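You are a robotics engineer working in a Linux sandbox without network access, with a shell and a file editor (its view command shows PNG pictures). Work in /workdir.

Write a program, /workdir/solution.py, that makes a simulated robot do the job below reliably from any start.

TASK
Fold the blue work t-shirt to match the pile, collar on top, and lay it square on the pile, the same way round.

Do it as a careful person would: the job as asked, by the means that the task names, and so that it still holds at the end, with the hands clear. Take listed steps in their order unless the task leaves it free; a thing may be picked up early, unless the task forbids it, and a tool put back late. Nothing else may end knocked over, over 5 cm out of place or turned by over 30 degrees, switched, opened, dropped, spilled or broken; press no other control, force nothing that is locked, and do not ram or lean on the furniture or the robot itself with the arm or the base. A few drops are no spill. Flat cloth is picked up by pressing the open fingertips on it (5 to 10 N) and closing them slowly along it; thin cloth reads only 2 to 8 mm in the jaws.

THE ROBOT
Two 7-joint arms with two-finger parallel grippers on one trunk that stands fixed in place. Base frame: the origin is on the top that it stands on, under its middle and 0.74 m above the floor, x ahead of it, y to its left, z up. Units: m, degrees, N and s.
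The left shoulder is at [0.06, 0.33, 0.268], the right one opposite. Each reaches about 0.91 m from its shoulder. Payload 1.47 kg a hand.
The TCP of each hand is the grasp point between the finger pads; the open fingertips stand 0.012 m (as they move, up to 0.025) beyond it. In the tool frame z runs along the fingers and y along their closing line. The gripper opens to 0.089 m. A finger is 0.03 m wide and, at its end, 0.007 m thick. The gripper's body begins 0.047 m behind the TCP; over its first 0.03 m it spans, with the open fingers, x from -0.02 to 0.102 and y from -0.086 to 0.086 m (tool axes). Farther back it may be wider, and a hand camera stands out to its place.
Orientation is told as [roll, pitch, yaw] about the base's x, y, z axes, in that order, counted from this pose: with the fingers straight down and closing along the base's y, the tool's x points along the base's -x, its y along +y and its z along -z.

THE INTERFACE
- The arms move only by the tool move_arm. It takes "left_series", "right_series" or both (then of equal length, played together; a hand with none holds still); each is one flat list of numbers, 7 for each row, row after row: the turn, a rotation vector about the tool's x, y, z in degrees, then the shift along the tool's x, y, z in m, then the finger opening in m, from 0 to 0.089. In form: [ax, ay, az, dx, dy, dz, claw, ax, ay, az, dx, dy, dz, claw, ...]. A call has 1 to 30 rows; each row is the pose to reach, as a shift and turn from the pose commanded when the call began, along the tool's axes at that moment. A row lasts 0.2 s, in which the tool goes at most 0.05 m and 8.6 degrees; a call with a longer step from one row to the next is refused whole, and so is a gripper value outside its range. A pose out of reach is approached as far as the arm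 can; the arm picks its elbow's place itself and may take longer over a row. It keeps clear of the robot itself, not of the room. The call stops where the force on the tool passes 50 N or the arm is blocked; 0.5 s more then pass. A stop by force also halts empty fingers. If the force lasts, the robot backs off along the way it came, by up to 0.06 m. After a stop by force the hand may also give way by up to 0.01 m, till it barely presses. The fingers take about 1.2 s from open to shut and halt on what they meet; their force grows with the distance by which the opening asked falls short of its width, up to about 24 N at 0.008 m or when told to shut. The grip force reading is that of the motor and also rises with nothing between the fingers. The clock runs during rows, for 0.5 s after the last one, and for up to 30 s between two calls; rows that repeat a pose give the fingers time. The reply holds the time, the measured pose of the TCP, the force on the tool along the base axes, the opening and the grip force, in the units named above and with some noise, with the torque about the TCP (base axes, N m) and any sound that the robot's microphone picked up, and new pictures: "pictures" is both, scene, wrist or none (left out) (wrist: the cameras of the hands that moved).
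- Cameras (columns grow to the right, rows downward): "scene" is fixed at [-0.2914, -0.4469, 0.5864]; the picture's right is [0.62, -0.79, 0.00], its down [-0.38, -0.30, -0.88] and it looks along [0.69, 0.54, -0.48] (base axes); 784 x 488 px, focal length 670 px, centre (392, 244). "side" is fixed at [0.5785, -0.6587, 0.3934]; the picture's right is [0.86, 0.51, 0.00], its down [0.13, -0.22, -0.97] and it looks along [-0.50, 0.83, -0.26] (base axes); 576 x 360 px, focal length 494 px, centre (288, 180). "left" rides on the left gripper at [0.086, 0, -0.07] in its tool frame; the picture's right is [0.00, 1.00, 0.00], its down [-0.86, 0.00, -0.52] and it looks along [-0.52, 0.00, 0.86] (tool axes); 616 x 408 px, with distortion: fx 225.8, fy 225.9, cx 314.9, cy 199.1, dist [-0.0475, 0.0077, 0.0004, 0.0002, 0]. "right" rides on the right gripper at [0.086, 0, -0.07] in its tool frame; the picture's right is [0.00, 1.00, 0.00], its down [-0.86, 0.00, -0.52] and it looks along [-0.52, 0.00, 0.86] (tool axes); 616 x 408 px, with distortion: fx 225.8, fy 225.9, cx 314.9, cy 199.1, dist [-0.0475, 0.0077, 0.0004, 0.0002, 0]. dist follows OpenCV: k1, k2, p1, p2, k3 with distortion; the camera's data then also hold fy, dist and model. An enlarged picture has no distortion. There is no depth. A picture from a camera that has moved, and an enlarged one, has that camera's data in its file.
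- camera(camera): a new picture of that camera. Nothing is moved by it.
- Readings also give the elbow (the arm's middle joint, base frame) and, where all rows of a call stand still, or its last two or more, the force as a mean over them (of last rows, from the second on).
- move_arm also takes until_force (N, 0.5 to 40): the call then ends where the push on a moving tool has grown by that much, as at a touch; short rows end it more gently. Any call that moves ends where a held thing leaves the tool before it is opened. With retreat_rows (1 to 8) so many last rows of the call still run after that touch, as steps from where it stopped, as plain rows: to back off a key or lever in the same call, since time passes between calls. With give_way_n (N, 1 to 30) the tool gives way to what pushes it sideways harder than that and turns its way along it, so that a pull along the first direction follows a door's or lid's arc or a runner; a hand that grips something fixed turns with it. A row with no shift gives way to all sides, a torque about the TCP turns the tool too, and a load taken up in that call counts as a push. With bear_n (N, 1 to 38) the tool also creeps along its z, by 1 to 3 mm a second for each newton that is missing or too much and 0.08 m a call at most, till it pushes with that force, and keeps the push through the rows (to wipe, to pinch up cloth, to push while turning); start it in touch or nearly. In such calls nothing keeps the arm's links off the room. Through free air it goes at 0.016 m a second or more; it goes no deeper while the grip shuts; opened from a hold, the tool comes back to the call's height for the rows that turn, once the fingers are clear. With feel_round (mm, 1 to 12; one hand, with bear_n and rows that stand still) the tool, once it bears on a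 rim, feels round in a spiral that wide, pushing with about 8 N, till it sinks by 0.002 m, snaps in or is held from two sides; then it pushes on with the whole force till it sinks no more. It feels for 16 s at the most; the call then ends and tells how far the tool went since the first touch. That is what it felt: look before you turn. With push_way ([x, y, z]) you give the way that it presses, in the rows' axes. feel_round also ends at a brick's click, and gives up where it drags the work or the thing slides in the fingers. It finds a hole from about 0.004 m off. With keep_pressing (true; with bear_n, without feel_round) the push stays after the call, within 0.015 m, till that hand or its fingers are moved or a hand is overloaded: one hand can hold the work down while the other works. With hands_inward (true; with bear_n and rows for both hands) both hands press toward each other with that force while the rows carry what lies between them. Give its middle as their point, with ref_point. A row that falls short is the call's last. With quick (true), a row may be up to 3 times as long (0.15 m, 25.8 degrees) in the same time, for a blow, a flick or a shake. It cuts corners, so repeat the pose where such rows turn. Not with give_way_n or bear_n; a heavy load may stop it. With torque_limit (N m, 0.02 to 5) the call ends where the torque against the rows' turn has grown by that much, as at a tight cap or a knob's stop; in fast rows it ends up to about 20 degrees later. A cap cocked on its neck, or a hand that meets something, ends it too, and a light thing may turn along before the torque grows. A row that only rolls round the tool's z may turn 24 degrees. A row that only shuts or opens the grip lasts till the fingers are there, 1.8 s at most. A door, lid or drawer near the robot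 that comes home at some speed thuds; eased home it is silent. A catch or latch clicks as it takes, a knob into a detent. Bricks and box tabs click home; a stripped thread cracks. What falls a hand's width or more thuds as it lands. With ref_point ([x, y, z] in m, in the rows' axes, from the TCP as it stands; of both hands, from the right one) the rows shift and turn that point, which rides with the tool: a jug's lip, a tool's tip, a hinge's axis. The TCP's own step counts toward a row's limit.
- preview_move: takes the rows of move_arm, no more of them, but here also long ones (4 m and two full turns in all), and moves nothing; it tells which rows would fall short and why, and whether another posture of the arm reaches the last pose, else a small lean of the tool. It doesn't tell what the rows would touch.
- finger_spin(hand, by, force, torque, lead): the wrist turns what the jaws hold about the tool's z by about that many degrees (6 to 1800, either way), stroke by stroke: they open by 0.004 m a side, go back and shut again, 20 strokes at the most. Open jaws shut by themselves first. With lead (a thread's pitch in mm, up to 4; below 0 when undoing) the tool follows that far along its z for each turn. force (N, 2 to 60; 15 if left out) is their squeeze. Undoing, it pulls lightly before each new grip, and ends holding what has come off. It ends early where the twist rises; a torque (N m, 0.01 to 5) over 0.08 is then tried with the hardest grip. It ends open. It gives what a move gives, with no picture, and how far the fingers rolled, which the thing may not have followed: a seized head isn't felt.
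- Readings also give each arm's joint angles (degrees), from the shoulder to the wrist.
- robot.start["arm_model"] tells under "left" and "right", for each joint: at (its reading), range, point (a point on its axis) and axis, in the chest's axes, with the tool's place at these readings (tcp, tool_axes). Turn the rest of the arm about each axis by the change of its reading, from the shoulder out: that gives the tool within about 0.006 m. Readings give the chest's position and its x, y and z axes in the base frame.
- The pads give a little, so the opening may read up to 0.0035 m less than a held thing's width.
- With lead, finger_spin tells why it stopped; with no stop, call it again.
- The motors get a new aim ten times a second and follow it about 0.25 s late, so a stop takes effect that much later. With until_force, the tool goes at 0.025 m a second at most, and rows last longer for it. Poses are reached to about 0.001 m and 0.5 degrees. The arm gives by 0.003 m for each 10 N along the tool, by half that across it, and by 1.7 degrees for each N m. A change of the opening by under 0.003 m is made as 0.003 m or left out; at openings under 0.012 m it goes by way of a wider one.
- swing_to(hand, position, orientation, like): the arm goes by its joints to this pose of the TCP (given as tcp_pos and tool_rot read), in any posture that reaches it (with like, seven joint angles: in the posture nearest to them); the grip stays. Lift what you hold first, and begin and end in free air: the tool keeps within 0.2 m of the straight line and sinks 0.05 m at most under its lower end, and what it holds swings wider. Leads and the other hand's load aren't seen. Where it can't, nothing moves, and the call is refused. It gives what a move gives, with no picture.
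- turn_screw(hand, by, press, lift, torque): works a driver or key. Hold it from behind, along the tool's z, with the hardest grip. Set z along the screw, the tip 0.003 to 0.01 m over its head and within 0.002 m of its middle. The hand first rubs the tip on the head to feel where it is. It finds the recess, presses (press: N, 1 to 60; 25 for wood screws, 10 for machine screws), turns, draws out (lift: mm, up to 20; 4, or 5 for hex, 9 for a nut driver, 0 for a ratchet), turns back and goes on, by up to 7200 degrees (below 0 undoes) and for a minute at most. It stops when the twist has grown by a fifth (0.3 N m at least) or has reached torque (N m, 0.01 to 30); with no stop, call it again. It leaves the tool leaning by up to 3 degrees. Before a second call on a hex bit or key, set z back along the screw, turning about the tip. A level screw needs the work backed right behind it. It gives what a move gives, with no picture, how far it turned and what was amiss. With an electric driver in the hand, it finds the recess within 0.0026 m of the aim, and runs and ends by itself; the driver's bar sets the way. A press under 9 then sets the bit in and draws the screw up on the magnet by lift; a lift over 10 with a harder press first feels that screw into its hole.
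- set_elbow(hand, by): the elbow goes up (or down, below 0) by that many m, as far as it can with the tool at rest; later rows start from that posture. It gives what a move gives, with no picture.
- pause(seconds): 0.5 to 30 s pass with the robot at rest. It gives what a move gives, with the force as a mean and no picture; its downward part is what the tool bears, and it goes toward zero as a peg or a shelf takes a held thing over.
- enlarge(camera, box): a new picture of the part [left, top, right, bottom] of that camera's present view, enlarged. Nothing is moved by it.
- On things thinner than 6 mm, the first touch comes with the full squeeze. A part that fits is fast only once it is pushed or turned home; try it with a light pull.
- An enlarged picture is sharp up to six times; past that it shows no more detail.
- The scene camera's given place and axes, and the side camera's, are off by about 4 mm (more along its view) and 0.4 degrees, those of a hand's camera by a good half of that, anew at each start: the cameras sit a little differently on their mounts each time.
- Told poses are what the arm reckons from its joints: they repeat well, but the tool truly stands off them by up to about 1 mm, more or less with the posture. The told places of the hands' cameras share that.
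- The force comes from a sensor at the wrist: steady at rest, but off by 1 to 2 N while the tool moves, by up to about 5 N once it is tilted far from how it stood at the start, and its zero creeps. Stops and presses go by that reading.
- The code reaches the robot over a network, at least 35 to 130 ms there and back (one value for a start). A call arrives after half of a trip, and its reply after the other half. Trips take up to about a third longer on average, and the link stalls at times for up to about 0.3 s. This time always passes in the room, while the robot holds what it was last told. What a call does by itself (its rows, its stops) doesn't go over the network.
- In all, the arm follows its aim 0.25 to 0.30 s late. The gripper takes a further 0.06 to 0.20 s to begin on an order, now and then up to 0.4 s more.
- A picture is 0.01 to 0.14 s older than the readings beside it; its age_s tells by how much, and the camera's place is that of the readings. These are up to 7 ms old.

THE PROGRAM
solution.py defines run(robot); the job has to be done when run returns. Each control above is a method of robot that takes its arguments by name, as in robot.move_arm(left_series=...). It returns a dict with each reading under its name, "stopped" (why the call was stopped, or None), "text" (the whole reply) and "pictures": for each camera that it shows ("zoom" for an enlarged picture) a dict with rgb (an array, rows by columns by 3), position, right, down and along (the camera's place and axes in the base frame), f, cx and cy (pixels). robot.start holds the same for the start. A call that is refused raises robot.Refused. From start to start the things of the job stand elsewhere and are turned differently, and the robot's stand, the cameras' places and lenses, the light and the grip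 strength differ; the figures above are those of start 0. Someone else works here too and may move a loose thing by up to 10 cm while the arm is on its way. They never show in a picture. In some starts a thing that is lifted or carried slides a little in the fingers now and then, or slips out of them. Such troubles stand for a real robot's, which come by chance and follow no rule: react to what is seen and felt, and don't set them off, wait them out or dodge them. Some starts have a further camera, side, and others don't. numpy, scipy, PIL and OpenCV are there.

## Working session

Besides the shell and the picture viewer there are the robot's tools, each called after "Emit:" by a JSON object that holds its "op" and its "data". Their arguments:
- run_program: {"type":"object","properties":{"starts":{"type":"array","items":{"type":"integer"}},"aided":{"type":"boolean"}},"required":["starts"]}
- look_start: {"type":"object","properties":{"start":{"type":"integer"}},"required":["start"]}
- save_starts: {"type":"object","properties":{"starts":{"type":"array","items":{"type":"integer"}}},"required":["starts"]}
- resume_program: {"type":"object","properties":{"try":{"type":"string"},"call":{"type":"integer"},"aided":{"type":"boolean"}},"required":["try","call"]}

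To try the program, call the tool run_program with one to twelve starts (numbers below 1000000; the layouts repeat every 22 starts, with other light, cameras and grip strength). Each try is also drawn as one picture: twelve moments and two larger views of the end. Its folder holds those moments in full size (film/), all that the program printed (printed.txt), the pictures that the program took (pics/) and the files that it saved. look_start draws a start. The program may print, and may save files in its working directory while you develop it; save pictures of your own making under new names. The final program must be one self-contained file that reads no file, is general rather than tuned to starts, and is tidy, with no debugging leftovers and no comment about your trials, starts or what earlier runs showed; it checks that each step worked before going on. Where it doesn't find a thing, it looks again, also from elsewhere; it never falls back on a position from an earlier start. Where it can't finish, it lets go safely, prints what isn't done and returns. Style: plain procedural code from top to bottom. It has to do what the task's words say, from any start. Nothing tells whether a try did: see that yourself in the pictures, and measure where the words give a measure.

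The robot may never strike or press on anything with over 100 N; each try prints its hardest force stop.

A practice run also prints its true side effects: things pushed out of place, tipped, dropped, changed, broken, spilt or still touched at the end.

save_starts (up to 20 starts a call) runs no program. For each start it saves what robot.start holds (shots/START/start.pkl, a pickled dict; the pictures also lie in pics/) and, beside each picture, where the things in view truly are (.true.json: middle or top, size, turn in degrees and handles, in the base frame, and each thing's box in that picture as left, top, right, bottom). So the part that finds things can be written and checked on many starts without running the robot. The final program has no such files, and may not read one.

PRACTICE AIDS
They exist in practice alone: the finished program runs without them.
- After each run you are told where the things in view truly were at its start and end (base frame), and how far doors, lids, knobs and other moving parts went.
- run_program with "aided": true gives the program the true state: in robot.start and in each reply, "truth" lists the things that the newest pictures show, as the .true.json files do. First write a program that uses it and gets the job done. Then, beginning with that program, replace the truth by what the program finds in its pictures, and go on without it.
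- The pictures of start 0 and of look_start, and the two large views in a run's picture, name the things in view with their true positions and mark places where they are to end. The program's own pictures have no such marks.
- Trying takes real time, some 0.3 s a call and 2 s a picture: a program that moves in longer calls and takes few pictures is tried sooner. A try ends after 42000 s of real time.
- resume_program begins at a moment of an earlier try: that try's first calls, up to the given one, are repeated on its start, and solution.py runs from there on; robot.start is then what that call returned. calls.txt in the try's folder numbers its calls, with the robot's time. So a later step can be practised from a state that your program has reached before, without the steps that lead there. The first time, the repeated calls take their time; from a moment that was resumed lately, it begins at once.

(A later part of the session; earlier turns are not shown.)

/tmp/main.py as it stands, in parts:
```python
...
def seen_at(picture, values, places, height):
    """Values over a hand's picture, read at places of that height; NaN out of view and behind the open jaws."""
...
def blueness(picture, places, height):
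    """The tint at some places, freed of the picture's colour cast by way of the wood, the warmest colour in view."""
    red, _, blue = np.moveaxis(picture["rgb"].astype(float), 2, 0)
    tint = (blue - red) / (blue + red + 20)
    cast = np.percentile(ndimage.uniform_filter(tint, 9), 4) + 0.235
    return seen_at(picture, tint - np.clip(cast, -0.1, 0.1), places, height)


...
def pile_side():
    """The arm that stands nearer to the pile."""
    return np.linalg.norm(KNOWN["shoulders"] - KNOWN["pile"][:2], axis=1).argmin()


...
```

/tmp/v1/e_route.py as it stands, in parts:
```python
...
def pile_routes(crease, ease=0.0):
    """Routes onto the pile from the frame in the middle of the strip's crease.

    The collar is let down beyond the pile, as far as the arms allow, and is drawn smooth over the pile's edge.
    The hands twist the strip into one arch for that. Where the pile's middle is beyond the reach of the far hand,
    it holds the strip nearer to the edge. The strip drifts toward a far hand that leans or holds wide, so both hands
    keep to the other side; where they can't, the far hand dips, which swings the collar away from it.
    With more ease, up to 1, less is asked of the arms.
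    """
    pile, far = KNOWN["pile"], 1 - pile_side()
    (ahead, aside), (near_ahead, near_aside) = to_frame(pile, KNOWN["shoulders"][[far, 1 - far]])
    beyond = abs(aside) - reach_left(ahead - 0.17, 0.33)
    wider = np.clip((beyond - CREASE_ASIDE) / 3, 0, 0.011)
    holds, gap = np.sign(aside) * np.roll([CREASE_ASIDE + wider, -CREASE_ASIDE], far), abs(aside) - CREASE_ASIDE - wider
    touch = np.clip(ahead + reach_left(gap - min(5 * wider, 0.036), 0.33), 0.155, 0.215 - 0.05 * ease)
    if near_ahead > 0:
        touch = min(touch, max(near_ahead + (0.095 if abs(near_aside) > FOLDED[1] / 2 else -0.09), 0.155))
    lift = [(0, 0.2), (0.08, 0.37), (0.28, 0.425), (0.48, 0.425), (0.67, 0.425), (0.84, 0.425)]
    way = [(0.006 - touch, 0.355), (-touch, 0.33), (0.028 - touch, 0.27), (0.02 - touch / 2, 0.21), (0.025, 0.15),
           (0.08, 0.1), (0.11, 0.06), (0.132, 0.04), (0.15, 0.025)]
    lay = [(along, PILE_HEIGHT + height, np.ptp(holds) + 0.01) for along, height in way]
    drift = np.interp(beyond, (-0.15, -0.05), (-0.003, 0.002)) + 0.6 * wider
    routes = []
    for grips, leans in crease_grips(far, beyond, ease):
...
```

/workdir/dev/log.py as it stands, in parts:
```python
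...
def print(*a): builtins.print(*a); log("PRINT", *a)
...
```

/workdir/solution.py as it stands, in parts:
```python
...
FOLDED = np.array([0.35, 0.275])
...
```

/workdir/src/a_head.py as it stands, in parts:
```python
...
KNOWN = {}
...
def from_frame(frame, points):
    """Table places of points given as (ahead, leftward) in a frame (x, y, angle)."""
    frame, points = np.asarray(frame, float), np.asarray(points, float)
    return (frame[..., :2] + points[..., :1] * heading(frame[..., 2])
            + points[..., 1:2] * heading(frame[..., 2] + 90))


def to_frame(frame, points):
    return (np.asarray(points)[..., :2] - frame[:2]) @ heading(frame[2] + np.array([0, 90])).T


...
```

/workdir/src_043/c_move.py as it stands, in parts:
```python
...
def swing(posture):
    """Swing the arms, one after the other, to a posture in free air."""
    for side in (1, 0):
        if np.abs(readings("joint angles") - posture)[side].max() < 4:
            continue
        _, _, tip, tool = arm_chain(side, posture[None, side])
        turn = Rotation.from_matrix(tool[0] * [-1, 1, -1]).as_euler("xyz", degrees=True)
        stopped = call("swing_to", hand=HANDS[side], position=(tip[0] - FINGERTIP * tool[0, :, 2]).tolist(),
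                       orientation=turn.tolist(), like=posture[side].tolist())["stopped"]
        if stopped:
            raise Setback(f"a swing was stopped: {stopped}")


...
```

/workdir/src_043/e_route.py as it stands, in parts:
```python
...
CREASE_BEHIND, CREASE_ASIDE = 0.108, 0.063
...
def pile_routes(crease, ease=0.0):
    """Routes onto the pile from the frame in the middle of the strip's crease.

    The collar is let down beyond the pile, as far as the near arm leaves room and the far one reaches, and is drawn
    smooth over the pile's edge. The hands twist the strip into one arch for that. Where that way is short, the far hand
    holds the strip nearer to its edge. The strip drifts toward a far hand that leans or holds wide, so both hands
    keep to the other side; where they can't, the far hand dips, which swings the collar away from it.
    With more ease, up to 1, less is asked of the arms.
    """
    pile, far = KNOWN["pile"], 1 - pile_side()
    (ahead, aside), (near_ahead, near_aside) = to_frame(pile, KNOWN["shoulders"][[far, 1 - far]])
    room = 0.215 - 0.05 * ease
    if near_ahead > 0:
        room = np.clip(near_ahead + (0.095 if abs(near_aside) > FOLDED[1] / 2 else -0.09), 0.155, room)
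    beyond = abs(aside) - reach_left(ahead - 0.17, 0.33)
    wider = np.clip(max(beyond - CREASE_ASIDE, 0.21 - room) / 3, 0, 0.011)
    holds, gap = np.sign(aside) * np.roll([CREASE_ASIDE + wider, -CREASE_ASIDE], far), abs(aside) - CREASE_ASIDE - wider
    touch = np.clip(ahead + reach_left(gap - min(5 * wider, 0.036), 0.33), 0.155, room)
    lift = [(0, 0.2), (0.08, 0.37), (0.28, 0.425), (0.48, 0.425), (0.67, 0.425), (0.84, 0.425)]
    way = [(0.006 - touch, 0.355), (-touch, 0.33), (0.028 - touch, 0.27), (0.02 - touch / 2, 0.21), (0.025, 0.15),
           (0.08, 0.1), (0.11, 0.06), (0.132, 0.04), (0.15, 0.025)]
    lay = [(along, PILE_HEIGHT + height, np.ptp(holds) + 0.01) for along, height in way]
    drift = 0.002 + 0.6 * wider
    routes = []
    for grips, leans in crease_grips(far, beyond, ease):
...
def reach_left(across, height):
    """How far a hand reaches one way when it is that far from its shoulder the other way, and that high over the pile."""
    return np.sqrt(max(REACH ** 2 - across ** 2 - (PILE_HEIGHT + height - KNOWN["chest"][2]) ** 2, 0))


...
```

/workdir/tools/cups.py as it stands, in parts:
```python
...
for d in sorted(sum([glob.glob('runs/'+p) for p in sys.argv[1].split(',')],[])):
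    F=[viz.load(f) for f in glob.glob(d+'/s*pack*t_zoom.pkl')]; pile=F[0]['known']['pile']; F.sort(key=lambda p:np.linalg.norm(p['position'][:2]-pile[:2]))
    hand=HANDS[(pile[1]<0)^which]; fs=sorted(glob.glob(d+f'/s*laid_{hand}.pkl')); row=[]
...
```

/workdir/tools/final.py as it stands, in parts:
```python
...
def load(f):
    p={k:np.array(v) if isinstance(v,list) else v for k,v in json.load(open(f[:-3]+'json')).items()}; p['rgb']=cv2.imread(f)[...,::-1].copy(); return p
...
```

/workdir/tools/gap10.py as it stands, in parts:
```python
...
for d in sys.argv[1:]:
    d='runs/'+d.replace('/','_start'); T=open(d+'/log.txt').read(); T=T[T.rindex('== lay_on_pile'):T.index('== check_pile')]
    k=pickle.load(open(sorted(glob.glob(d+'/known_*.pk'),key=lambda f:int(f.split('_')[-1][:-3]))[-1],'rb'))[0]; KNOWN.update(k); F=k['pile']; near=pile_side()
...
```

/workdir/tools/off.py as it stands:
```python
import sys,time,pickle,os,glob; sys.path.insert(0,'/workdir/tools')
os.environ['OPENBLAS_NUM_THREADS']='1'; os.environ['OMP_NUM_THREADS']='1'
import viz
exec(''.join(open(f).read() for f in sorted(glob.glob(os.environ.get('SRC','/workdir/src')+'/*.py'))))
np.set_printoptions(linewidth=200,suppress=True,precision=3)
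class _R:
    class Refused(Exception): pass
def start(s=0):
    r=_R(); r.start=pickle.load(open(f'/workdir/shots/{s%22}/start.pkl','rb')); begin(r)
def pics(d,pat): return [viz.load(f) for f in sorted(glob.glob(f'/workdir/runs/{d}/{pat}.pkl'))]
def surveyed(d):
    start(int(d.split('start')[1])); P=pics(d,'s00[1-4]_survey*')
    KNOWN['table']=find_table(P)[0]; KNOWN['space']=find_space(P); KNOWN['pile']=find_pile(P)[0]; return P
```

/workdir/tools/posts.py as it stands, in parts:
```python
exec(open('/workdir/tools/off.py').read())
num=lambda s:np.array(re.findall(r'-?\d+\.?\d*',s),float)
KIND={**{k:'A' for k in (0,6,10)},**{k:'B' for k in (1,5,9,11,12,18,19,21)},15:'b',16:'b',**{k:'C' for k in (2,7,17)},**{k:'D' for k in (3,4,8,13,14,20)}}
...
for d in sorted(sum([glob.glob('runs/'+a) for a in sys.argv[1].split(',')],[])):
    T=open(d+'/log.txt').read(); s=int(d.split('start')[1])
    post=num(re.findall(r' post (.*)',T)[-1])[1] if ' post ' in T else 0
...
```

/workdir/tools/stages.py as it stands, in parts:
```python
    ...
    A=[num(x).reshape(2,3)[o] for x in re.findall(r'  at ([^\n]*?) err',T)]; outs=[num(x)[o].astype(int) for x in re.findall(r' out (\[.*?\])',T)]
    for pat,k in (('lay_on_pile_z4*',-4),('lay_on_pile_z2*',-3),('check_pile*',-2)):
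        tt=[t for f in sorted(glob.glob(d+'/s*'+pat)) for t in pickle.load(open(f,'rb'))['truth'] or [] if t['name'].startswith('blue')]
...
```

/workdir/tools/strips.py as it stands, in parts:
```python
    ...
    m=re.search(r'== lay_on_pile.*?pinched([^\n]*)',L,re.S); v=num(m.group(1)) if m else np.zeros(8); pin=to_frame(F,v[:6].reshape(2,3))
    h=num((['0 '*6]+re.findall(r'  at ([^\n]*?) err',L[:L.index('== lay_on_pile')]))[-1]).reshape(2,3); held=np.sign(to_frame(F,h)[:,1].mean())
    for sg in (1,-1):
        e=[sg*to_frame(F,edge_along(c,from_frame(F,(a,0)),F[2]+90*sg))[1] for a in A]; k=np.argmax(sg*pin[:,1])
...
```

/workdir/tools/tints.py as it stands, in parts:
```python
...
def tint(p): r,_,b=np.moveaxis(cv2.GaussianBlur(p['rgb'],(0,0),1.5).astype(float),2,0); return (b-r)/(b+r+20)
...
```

View /workdir/view/a.jpg

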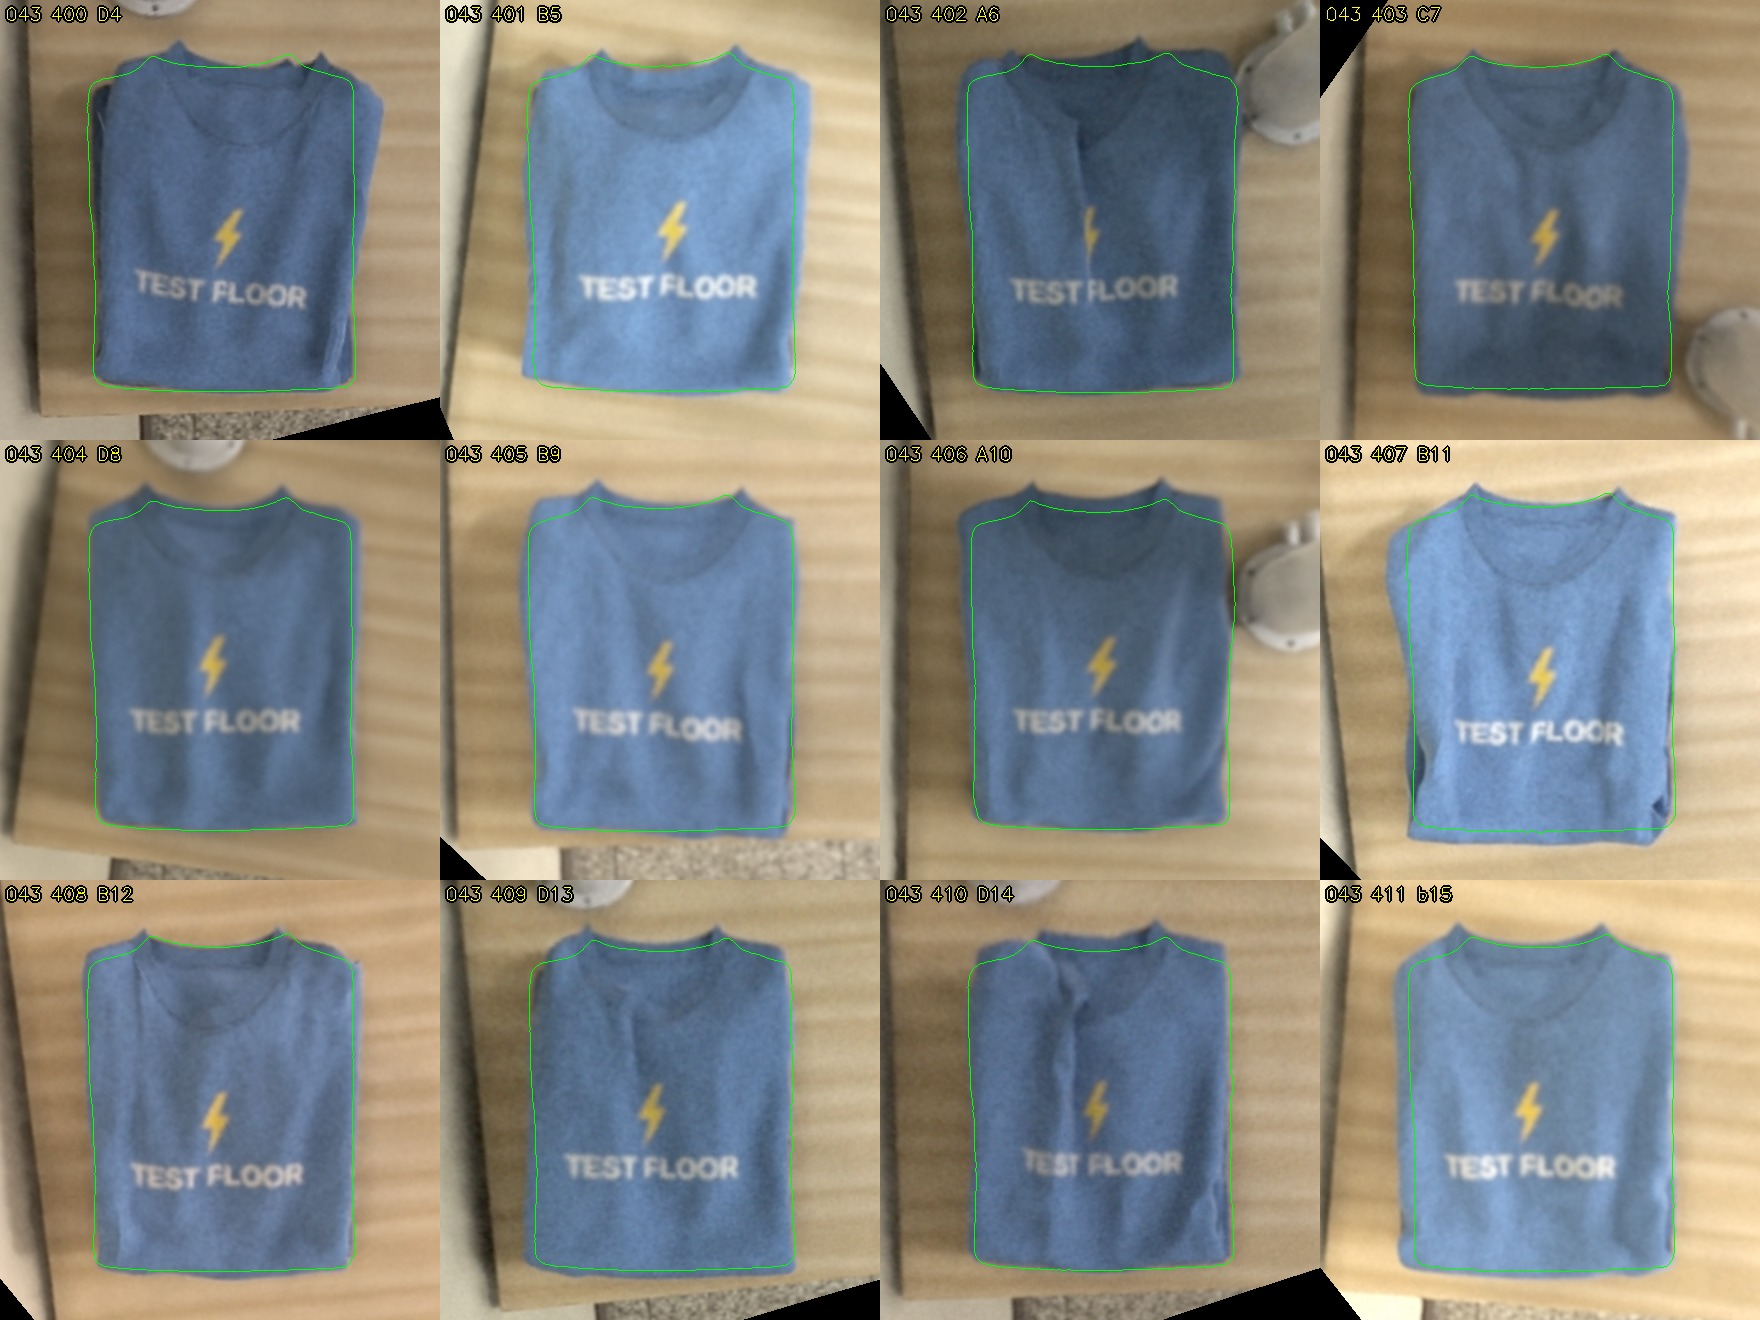

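```bash
cd /workdir
cat > tools/gapD.py <<'E'
exec(open('/workdir/tools/off.py').read())
for d in sorted(sum([glob.glob('runs/'+a) for a in sys.argv[1].split(',')],[]),key=lambda d:int(d.split('start')[1])%22):
    s=int(d.split('start')[1])
    if str(s%22) not in sys.argv[2].split(','): continue
    start(s); F=pickle.load(open(sorted(glob.glob(d+'/s*.pkl'))[-1],'rb'))['known']['pile']; KNOWN['pile']=F
    g=lambda P:'(%s)'%','.join(map(str,[*np.round(1000*to_frame(F,np.array(P))).astype(int).tolist()]+[int(1000*x) for x in P[2:]]))
    print(s%22,d[5:],'pedestal',g(KNOWN['shoulders'][pile_side()]))
    for pat in ('lay_on_pile_z4','lay_on_pile_z2','check_pile'):
        for t in [t for f in sorted(glob.glob(d+'/s*'+pat+'*')) for t in pickle.load(open(f,'rb'))['truth'] or [] if t['name'].startswith('blue')][:1]:
            print('    ',pat[-2:],*map(g,sorted(t['corners'],key=lambda c:-to_frame(F,np.array(c))[0])),'neck',g(t['neck']))
E
python3 tools/gapD.py '037*,038*,040*,041*' 3,4,8,13,14,20; python3 tools/hangs.py 041_start233,041_start234,041_start246,041_start250,041_start245,038_start146 'lay_on_pile_z' 380 4 .3
```

```text
3 037_start135 pedestal (311,58)
     z4 (249,-104,128) (213,146,129) (152,-118,402) (114,100,121) neck (206,24,92)
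     z2 (204,-119,30) (186,150,19) (52,-128,245) (49,130,102) neck (202,22,2)
     le (144,151,55) (143,-140,67) (-167,125,83) (-168,-133,77) neck (174,20,61)
3 041_start245 pedestal (305,60)
     z4 (261,-110,132) (238,124,157) (188,-137,416) (163,118,160) neck (225,-10,104)
     z2 (236,120,22) (226,-128,26) (70,132,272) (68,-125,236) neck (200,-19,3)
     le (146,-140,71) (142,134,82) (-165,134,87) (-176,-137,71) neck (160,-13,61)
4 038_start136 pedestal (309,81)
     z4 (223,-113,113) (221,130,115) (154,130,420) (136,-119,417) neck (205,13,103)
     z2 (213,109,12) (211,-126,7) (52,126,220) (35,-122,268) neck (211,8,4)
     le (167,111,79) (145,-145,68) (-162,136,82) (-173,-138,73) neck (161,2,61)
4 041_start246 pedestal (309,83)
     z4 (264,-106,119) (238,122,128) (164,-120,419) (148,79,124) neck (226,8,106)
     z2 (220,-116,10) (211,124,4) (71,127,272) (49,-119,281) neck (192,5,4)
     le (155,132,71) (144,-134,70) (-154,130,88) (-172,-129,74) neck (165,1,61)
8 037_start140 pedestal (301,27)
     z4 (252,109,116) (236,-93,106) (150,-124,414) (111,117,140) neck (187,25,96)
     z2 (213,120,13) (212,-110,20) (47,-130,173) (38,135,99) neck (200,16,6)
     le (165,114,91) (163,-122,72) (-156,116,80) (-166,-129,80) neck (172,8,61)
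8 041_start250 pedestal (294,36)
     z4 (235,111,123) (214,-114,235) (168,129,422) (155,-105,383) neck (184,27,98)
     z2 (226,119,1) (212,-112,3) (66,136,276) (51,-118,250) neck (194,13,2)
     le (168,118,71) (141,-149,50) (-165,-126,91) (-168,128,83) neck (174,7,61)
13 037_start145 pedestal (296,98)
     z4 (215,121,111) (202,-121,106) (136,-126,420) (115,107,264) neck (176,-7,96)
     z2 (193,-128,5) (187,127,45) (45,-141,170) (41,122,229) neck (191,-30,15)
     le (155,127,65) (151,-146,72) (-167,123,81) (-171,-132,87) neck (163,-18,61)
13 040_start167 pedestal (301,95)
     z4 (224,104,141) (222,-105,108) (149,-138,423) (146,119,425) neck (197,25,95)
     z2 (211,113,37) (204,-123,17) (49,127,282) (36,-125,186) neck (201,17,2)
     le (156,-138,77) (148,118,81) (-170,116,78) (-170,-138,81) neck (172,14,61)
13 041_start233 pedestal (298,94)
     z4 (242,-115,110) (218,116,310) (162,-126,407) (139,91,185) neck (225,14,99)
     z2 (202,111,57) (200,-126,15) (62,125,258) (58,-135,202) neck (209,1,2)
     le (167,108,77) (148,-157,65) (-163,136,81) (-173,-138,74) neck (168,-3,61)
14 038_start146 pedestal (305,105)
     z4 (228,115,112) (210,-109,123) (155,128,425) (148,-120,413) neck (207,16,103)
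     z2 (218,-120,12) (212,109,14) (52,-126,277) (43,119,134) neck (204,5,7)
     le (157,132,68) (152,-142,67) (-165,-128,77) (-171,119,75) neck (168,3,61)
14 041_start234 pedestal (304,109)
     z4 (261,-101,107) (229,112,306) (186,-130,425) (147,84,173) neck (249,21,95)
     z2 (218,-104,3) (210,123,37) (75,132,265) (50,-109,183) neck (205,15,2)
     le (162,-129,73) (157,134,92) (-152,129,96) (-165,-128,96) neck (180,9,61)
20 038_start152 pedestal (307,46)
     z4 (243,-88,102) (218,119,145) (149,-124,410) (121,101,135) neck (235,25,99)
     z2 (215,119,17) (212,-110,8) (45,112,238) (43,-130,202) neck (195,10,10)
     le (160,-123,69) (149,128,96) (-167,123,78) (-173,-135,70) neck (161,12,61)
20 041_start240 pedestal (310,43)
     z4 (266,-88,119) (234,115,247) (167,-119,409) (165,103,109) neck (203,15,109)
     z2 (236,-120,18) (215,125,16) (73,121,252) (56,-125,278) neck (207,-5,2)
     le (158,-121,75) (144,137,75) (-163,121,90) (-169,-136,70) neck (158,5,61)
```

View /workdir/view/c.jpg

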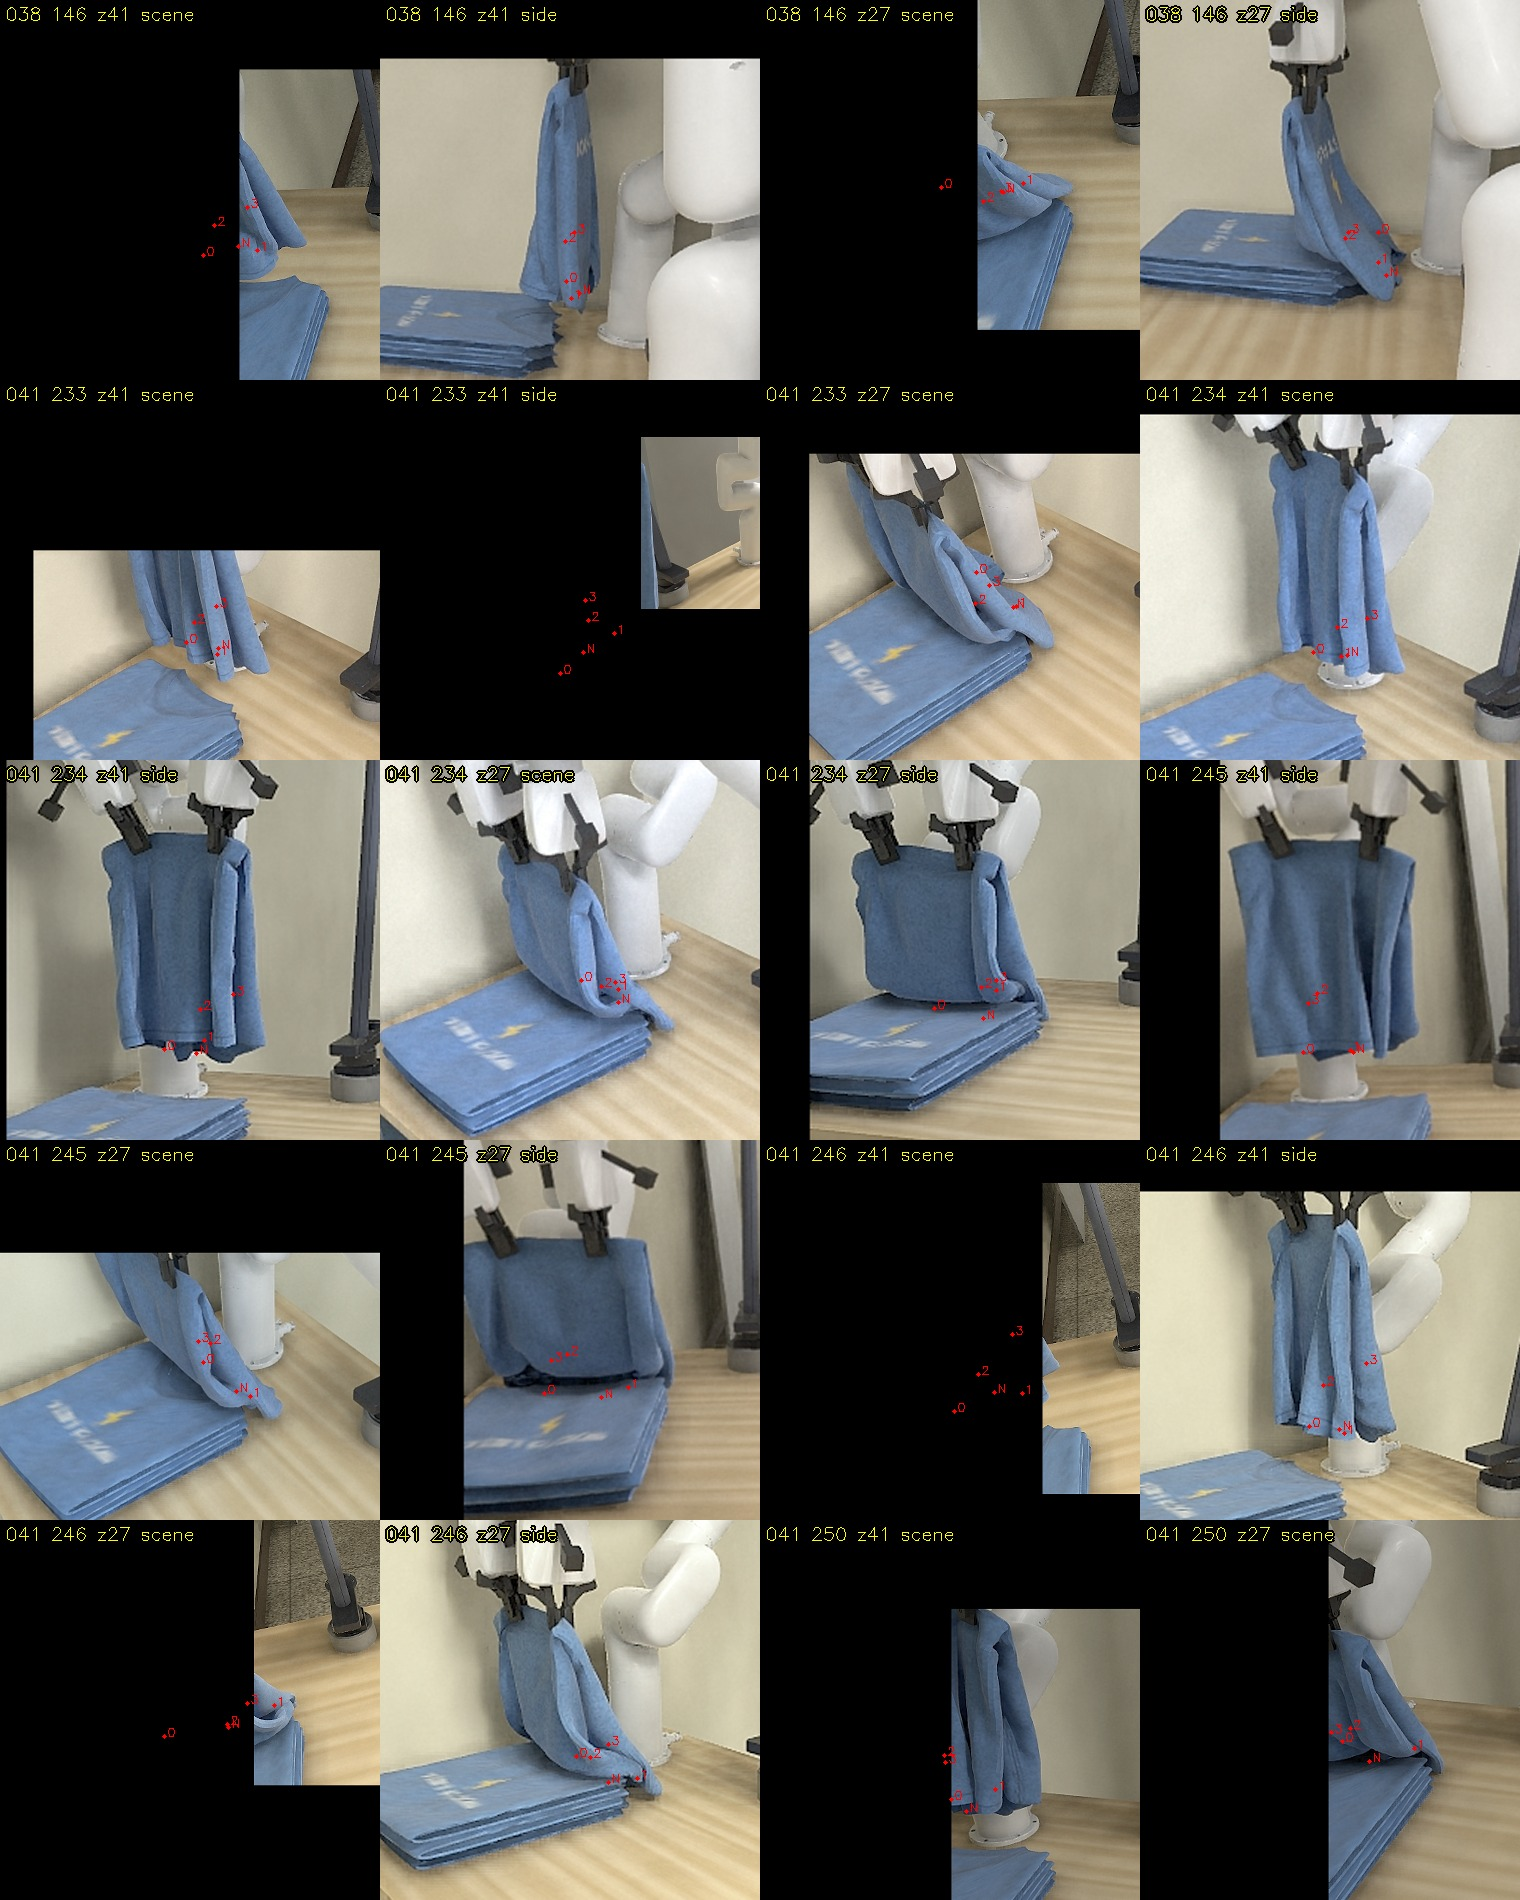

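```bash
cd /workdir && cat > tools/ridges.py <<'E'
exec(open('/workdir/tools/off.py').read())
num=lambda s:np.array(re.findall(r'-?\d+\.?\d*',s),float)
KIND={**{k:'A' for k in (0,6,10)},**{k:'B' for k in (1,5,9,11,12,18,19,21)},15:'b',16:'b',**{k:'C' for k in (2,7,17)},**{k:'D' for k in (3,4,8,13,14,20)}}
L=np.stack(np.meshgrid(*[np.arange(-.2,.2,.002)]*2,indexing='ij'),-1); rows=[]
def ridge(p,F):
    U=from_frame(F,L); light=seen_at(p,np.log(p['rgb'][...,2]+10.),U,.08); tint=blueness(p,U,.08); red=seen_at(p,np.log(p['rgb'][...,0]+10.),U,.08)
    area=(np.abs(L[...,1])<.1)&(L[...,0]>-.04)&(L[...,0]<.085); ok=~ndimage.binary_dilation(tint<.6*np.nanmedian(tint[area]),iterations=5)
    g=np.abs(ndimage.gaussian_filter(np.where(ok,ndimage.gaussian_filter(np.nan_to_num(light),(1,1.5),order=(0,1)),0),(6,1)))
    return 1000*g[area].max()
for d in sorted(sum([glob.glob('runs/'+a) for a in sys.argv[1].split(',')],[])):
    fs=sorted(glob.glob(d+'/s*pack*t_zoom.pkl'))
    if not fs: continue
    P=[viz.load(f) for f in fs]; F=P[0]['known']['pile']; P.sort(key=lambda p:np.linalg.norm(p['position'][:2]-F[:2])); s=int(d.split('start')[1])
    T=open(d+'/log.txt').read(); T=T[T.rindex('== lay_on_pile'):T.index('== check_pile')]; o=[0,1] if F[1]>0 else [1,0]
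    A=[num(x).reshape(2,3)[o] for x in re.findall(r'  at ([^\n]*?) err',T)]; H=to_frame(F,A[-4]).mean(0)
    tt=[[t for f in sorted(glob.glob(d+'/s*'+pat)) for t in pickle.load(open(f,'rb'))['truth'] or [] if t['name'].startswith('blue')] for pat in ('lay_on_pile_z4*','lay_on_pile_z2*')]
    if not tt[0]: continue
    t=tt[0][0]; g=lambda q:np.round(1000*(to_frame(F,np.array(q))-H)).astype(int)
    C=sorted(tt[1][0]['corners'],key=lambda c:c[2])[:2] if tt[1] else np.zeros((2,3))
    rows.append((ridge(P[0],F),f"{KIND[s%22]}{s%22:<2} {d[5:8]}/{s} neck {g(t['neck'])[0]:3} drop {1000*(A[-4][:,2].mean()-t['neck'][2]):.0f} hem {g(t['own_corners'][0])[0]:3} {g(t['own_corners'][1])[0]:3} w2 {abs(g(C[0])[1]-g(C[1])[1])} w {num(re.findall(r'pinched.*(\[.*?\])',T)[-1])[o]} "+re.findall(r'taut \S+ -> (\S+)',T)[-1]))
for r,l in sorted(rows): print('%3d'%r,l)
E
python3 tools/ridges.py '038*,039*,040*,041*,042*'
```

```text
 21 A0  039/176 neck   4 drop 322 hem  -9  -5 w2 257 w [6.3 7.9] 0.149
 22 B11 038/143 neck  55 drop 320 hem  -4  12 w2 244 w [8.3 6.7] 0.134
 23 D13 041/233 neck  21 drop 320 hem -18  -8 w2 237 w [7.2 7.2] 0.136
 24 B21 039/175 neck  65 drop 323 hem   3  18 w2 252 w [7.6 8. ] 0.135
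 25 C17 039/193 neck   3 drop 326 hem  -2   3 w2 259 w [7.2 7.5] 0.153
 25 A0  039/154 neck  -4 drop 325 hem  -9  -3 w2 277 w [8.  7.2] 0.150
 27 A10 042/252 neck  47 drop 330 hem  12  18 w2 232 w [7.6 7.3] 0.145
 28 C7  041/249 neck  32 drop 334 hem -11  11 w2 237 w [6.7 7.2] 0.140
 28 C7  040/183 neck  45 drop 328 hem -38  38 w2 240 w [6.4 6.4] 0.155
 29 B5  040/181 neck  21 drop 326 hem  10   0 w2 251 w [7.7 7.9] 0.156
 29 b15 038/169 neck  46 drop 316 hem  -8  22 w2 281 w [7.6 8.5] 0.130
 30 B5  038/137 neck  49 drop 312 hem  -1 -12 w2 214 w [8.8 8.4] 0.153
 31 A0  040/220 neck  35 drop 334 hem  -2  30 w2 262 w [6.6 6.6] 0.151
 31 B19 040/195 neck  55 drop 322 hem -11  14 w2 230 w [8.  7.6] 0.133
 32 A10 042/274 neck  33 drop 320 hem -10  -2 w2 217 w [7.3 6.7] 0.147
 33 A6  039/160 neck   8 drop 326 hem -13  -7 w2 291 w [6.5 6.8] 0.153
 33 B21 040/197 neck  30 drop 332 hem -10 -29 w2 253 w [7.3 6.7] 0.134
 33 b16 038/148 neck  34 drop 318 hem  -4  12 w2 246 w [8.5 7.6] 0.134
 33 C2  038/156 neck  30 drop 334 hem -19   5 w2 259 w [6.7 6.7] 0.136
 33 C17 041/237 neck  69 drop 318 hem  -5  -5 w2 246 w [6.7 8.8] 0.144
 35 B5  039/159 neck  53 drop 309 hem   8  10 w2 264 w [7.1 6.7] 0.155
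 36 D3  041/245 neck  16 drop 317 hem  -6 -13 w2 248 w [7.5 7.5] 0.132
 36 B21 038/153 neck  63 drop 324 hem  -3  18 w2 258 w [7.5 8.2] 0.137
 36 A0  041/242 neck  89 drop 326 hem -18  -3 w2 252 w [6.7 6.7] 0.136
 37 A10 039/186 neck   4 drop 332 hem   8   6 w2 229 w [7.1 7.5] 0.137
 37 D14 038/146 neck  28 drop 316 hem   4  17 w2 229 w [8.  6.3] 0.137
 37 A10 042/296 neck  41 drop 330 hem -11  22 w2 270 w [7.7 7.7] 0.147
 37 D14 041/234 neck  39 drop 325 hem -14  -6 w2 228 w [7.3 8.4] 0.136
 38 B9  038/141 neck  39 drop 322 hem -15  -2 w2 265 w [7.6 7.9] 0.135
 38 A6  040/226 neck  53 drop 327 hem -17   3 w2 254 w [8.  6.5] 0.156
 39 A0  040/198 neck  30 drop 347 hem -20  11 w2 263 w [7.3 7.3] 0.153
 39 A6  040/204 neck   9 drop 328 hem -13  -5 w2 236 w [6.4 7.6] 0.149
 39 A0  042/286 neck  -3 drop 328 hem  19  -7 w2 226 w [7.3 7.6] 0.135
 39 B12 039/166 neck  54 drop 316 hem -15 -14 w2 265 w [7.2 7.6] 0.136
 39 B19 039/173 neck  35 drop 329 hem  -4   6 w2 252 w [7.5 7.2] 0.137
 40 C7  039/161 neck  54 drop 324 hem -10   4 w2 232 w [7.2 7.2] 0.152
 42 A6  041/248 neck   4 drop 330 hem   9 -16 w2 242 w [6.5 6.5] 0.137
 43 b16 040/170 neck  29 drop 335 hem -25 -13 w2 256 w [7.2 8.1] 0.131
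 44 C17 040/215 neck  36 drop 330 hem -22 -11 w2 279 w [7.2 8.1] 0.159
 45 A6  039/182 neck -21 drop 316 hem -24 -12 w2 268 w [6.8 6. ] 0.153
 45 D4  038/136 neck  23 drop 317 hem   5  19 w2 235 w [7.6 6.8] 0.132
 46 A10 038/164 neck  94 drop 304 hem   8  16 w2 213 w [7.7 6.8] 0.136
 47 D8  041/250 neck -15 drop 323 hem -24  13 w2 231 w [6.8 7.5] 0.134
 48 A10 042/340 neck  60 drop 333 hem   7 -25 w2 256 w [6.9 7.1] 0.147
 53 D20 041/240 neck  -8 drop 310 hem  -3 -12 w2 245 w [6.8 6.8] 0.134
 58 A10 042/318 neck  39 drop 324 hem   2   0 w2 225 w [7. 7.] 0.146
 59 C17 039/171 neck  39 drop 338 hem -37  -9 w2 233 w [6.5 8. ] 0.150
 59 A6  042/270 neck  31 drop 317 hem  11   1 w2 223 w [7.1 6.9] 0.134
 60 D4  041/246 neck  16 drop 313 hem  -4 -11 w2 240 w [6.8 6.8] 0.136
 62 A0  042/308 neck  17 drop 318 hem -10 -13 w2 231 w [6.8 7.2] 0.136
 67 D20 038/152 neck  52 drop 320 hem  -2 -15 w2 228 w [6.6 7. ] 0.129
 68 A0  042/264 neck  12 drop 322 hem   8 -28 w2 232 w [8.  6.5] 0.144
 69 A6  042/314 neck  10 drop 312 hem  12 -31 w2 241 w [7.  7.4] 0.136
 77 D13 040/167 neck  21 drop 325 hem -15  -3 w2 235 w [7.9 6.8] 0.135
 79 A6  042/292 neck  34 drop 314 hem  24  -5 w2 204 w [6.4 6.4] 0.132
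 86 A10 042/362 neck  83 drop 307 hem -25   0 w2 203 w [7.7 6.7] 0.145
 99 C17 038/149 neck  15 drop 337 hem -21  13 w2 244 w [7.6 7.6] 0.159
103 B5  041/247 neck  18 drop 313 hem -32  39 w2 221 w [7.7 6.4] 0.140
112 A10 040/208 neck  67 drop 316 hem   9   2 w2 192 w [7.7 7.2] 0.130
123 A10 041/230 neck  53 drop 309 hem  20  -4 w2 190 w [7.5 5.6] 0.135
```

```bash
cd /workdir && cp solution.py solution_043.txt && python3 - <<'E'
s=open('src/e_route.py').read()
a=s.index('    The collar is let down beyond the pile'); b=s.index('    holds, gap = np.sign(aside)')
s=s[:a]+'''    The collar is let down beyond the pile, as far as the arms allow, and is drawn smooth over the pile's edge.
    The hands twist the strip into one arch for that. Where the near arm stands in the way or the far one lacks reach,
    the far hand holds the strip nearer to its edge. The strip drifts toward a far hand that leans or holds wide, so both
    hands keep to the other side; where they can't, the far hand dips, which swings the collar away from it.
    With more ease, up to 1, less is asked of the arms.
    """
    pile, far = KNOWN["pile"], 1 - pile_side()
    (ahead, aside), (near_ahead, near_aside) = to_frame(pile, KNOWN["shoulders"][[far, 1 - far]])
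    beyond = abs(aside) - reach_left(ahead - 0.17, 0.33)
    room, wider = 0.215 - 0.05 * ease, np.clip((beyond - CREASE_ASIDE) / 3, 0, 0.011)
    if near_ahead > 0:
        room, wider = np.clip(near_ahead + (0.095 if abs(near_aside) > FOLDED[1] / 2 else -0.113), 0.155, room), 0.01
'''+s[b:]
open('src/e_route.py','w').write(s)
E
mv solution_043.txt src_043/solution.txt; bash tools/build.sh; (python3 tools/tilts.py 041/233 041/250 042/308 > /tmp/t1.txt 2>&1 & python3 tools/tilts.py 041/246 041/240 042/270 > /tmp/t2.txt 2>&1; wait); cat /tmp/t1.txt /tmp/t2.txt | cut -c1-250
```

```text
1188 /tmp/main.py
13 041/233 cost 15 clash 0.0 |  20 dl  -9  -9  -9  -9 -11 -11 roll   2   0 err 1 |  -3 dl   3  -2  -2   0   2   3 roll   0   0 err 0
       post +0 touch 185 near [76 76 76 76 76 73 72 71] far [-70 -70 -70 -70 -70 -73 -74 -75] dz [6 6 6 6 6 6 6 6] dq 2 hard 0.0 0.036 0.059 body 0.063 arms 0.018
 8 041/250 cost 16 clash 0.0 |  20 dl -11 -10  -9  -6  -3  -5 roll   3   0 err 1 |  -4 dl   8   2  -1  -1  -1   0 roll   0   0 err 0
       post +0 touch 181 near [76 76 76 76 76 73 72 71] far [-70 -70 -70 -70 -70 -73 -74 -75] dz [6 6 6 6 6 6 6 6] dq 3 hard 0.0 0.035 0.070 body 0.058 arms 0.018
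 0 042/308 cost 42 clash 0.0 |  10 dl   4   2  -4  -8  -8  -8 roll -22   0 err 2 |  40 dl  13   8   4   6   9  16 roll   1   0 err 1
       post +0 touch 215 near [76 76 76 76 76 73 71 61] far [-70 -70 -70 -70 -70 -73 -75 -85] dz [-12 -12 -12 -12 -12 -12 -12 -12] dq 4 hard 0.0 0.030 0.166 body 0.030 arms 0.015
 4 041/246 cost 16 clash 0.0 |  19 dl  -7  -6  -6  -6  -5  -2 roll   2  -2 err 1 |  -3 dl   4  -2  -3  -1  -1   1 roll   0   0 err 0
       post +0 touch 196 near [76 76 76 76 76 73 72 71] far [-70 -70 -70 -70 -70 -73 -74 -75] dz [6 6 6 6 6 6 6 6] dq 3 hard 0.0 0.036 0.065 body 0.061 arms 0.018
20 041/240 cost 14 clash 0.0 |  20 dl  -8  -7  -4   0   5  -8 roll   2   0 err 0 |  -6 dl  10   4   1   1   1   2 roll   0   0 err 0
       post +0 touch 197 near [76 76 76 76 76 73 72 71] far [-70 -70 -70 -70 -70 -73 -74 -75] dz [6 6 6 6 6 6 6 6] dq 3 hard 0.0 0.037 0.053 body 0.054 arms 0.018
 6 042/270 cost 51 clash 0.0 |   8 dl   9   7   1  -3  -6  -6 roll -22   0 err 2 |  43 dl   2  -2  -4   0   3  13 roll   2   0 err 4
       post +0 touch 215 near [76 76 76 76 76 73 72 65] far [-70 -70 -70 -70 -70 -73 -74 -81] dz [-12 -12 -12 -12 -12 -12 -12 -12] dq 5 hard 0.0 0.029 0.167 body 0.034 arms 0.015
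```

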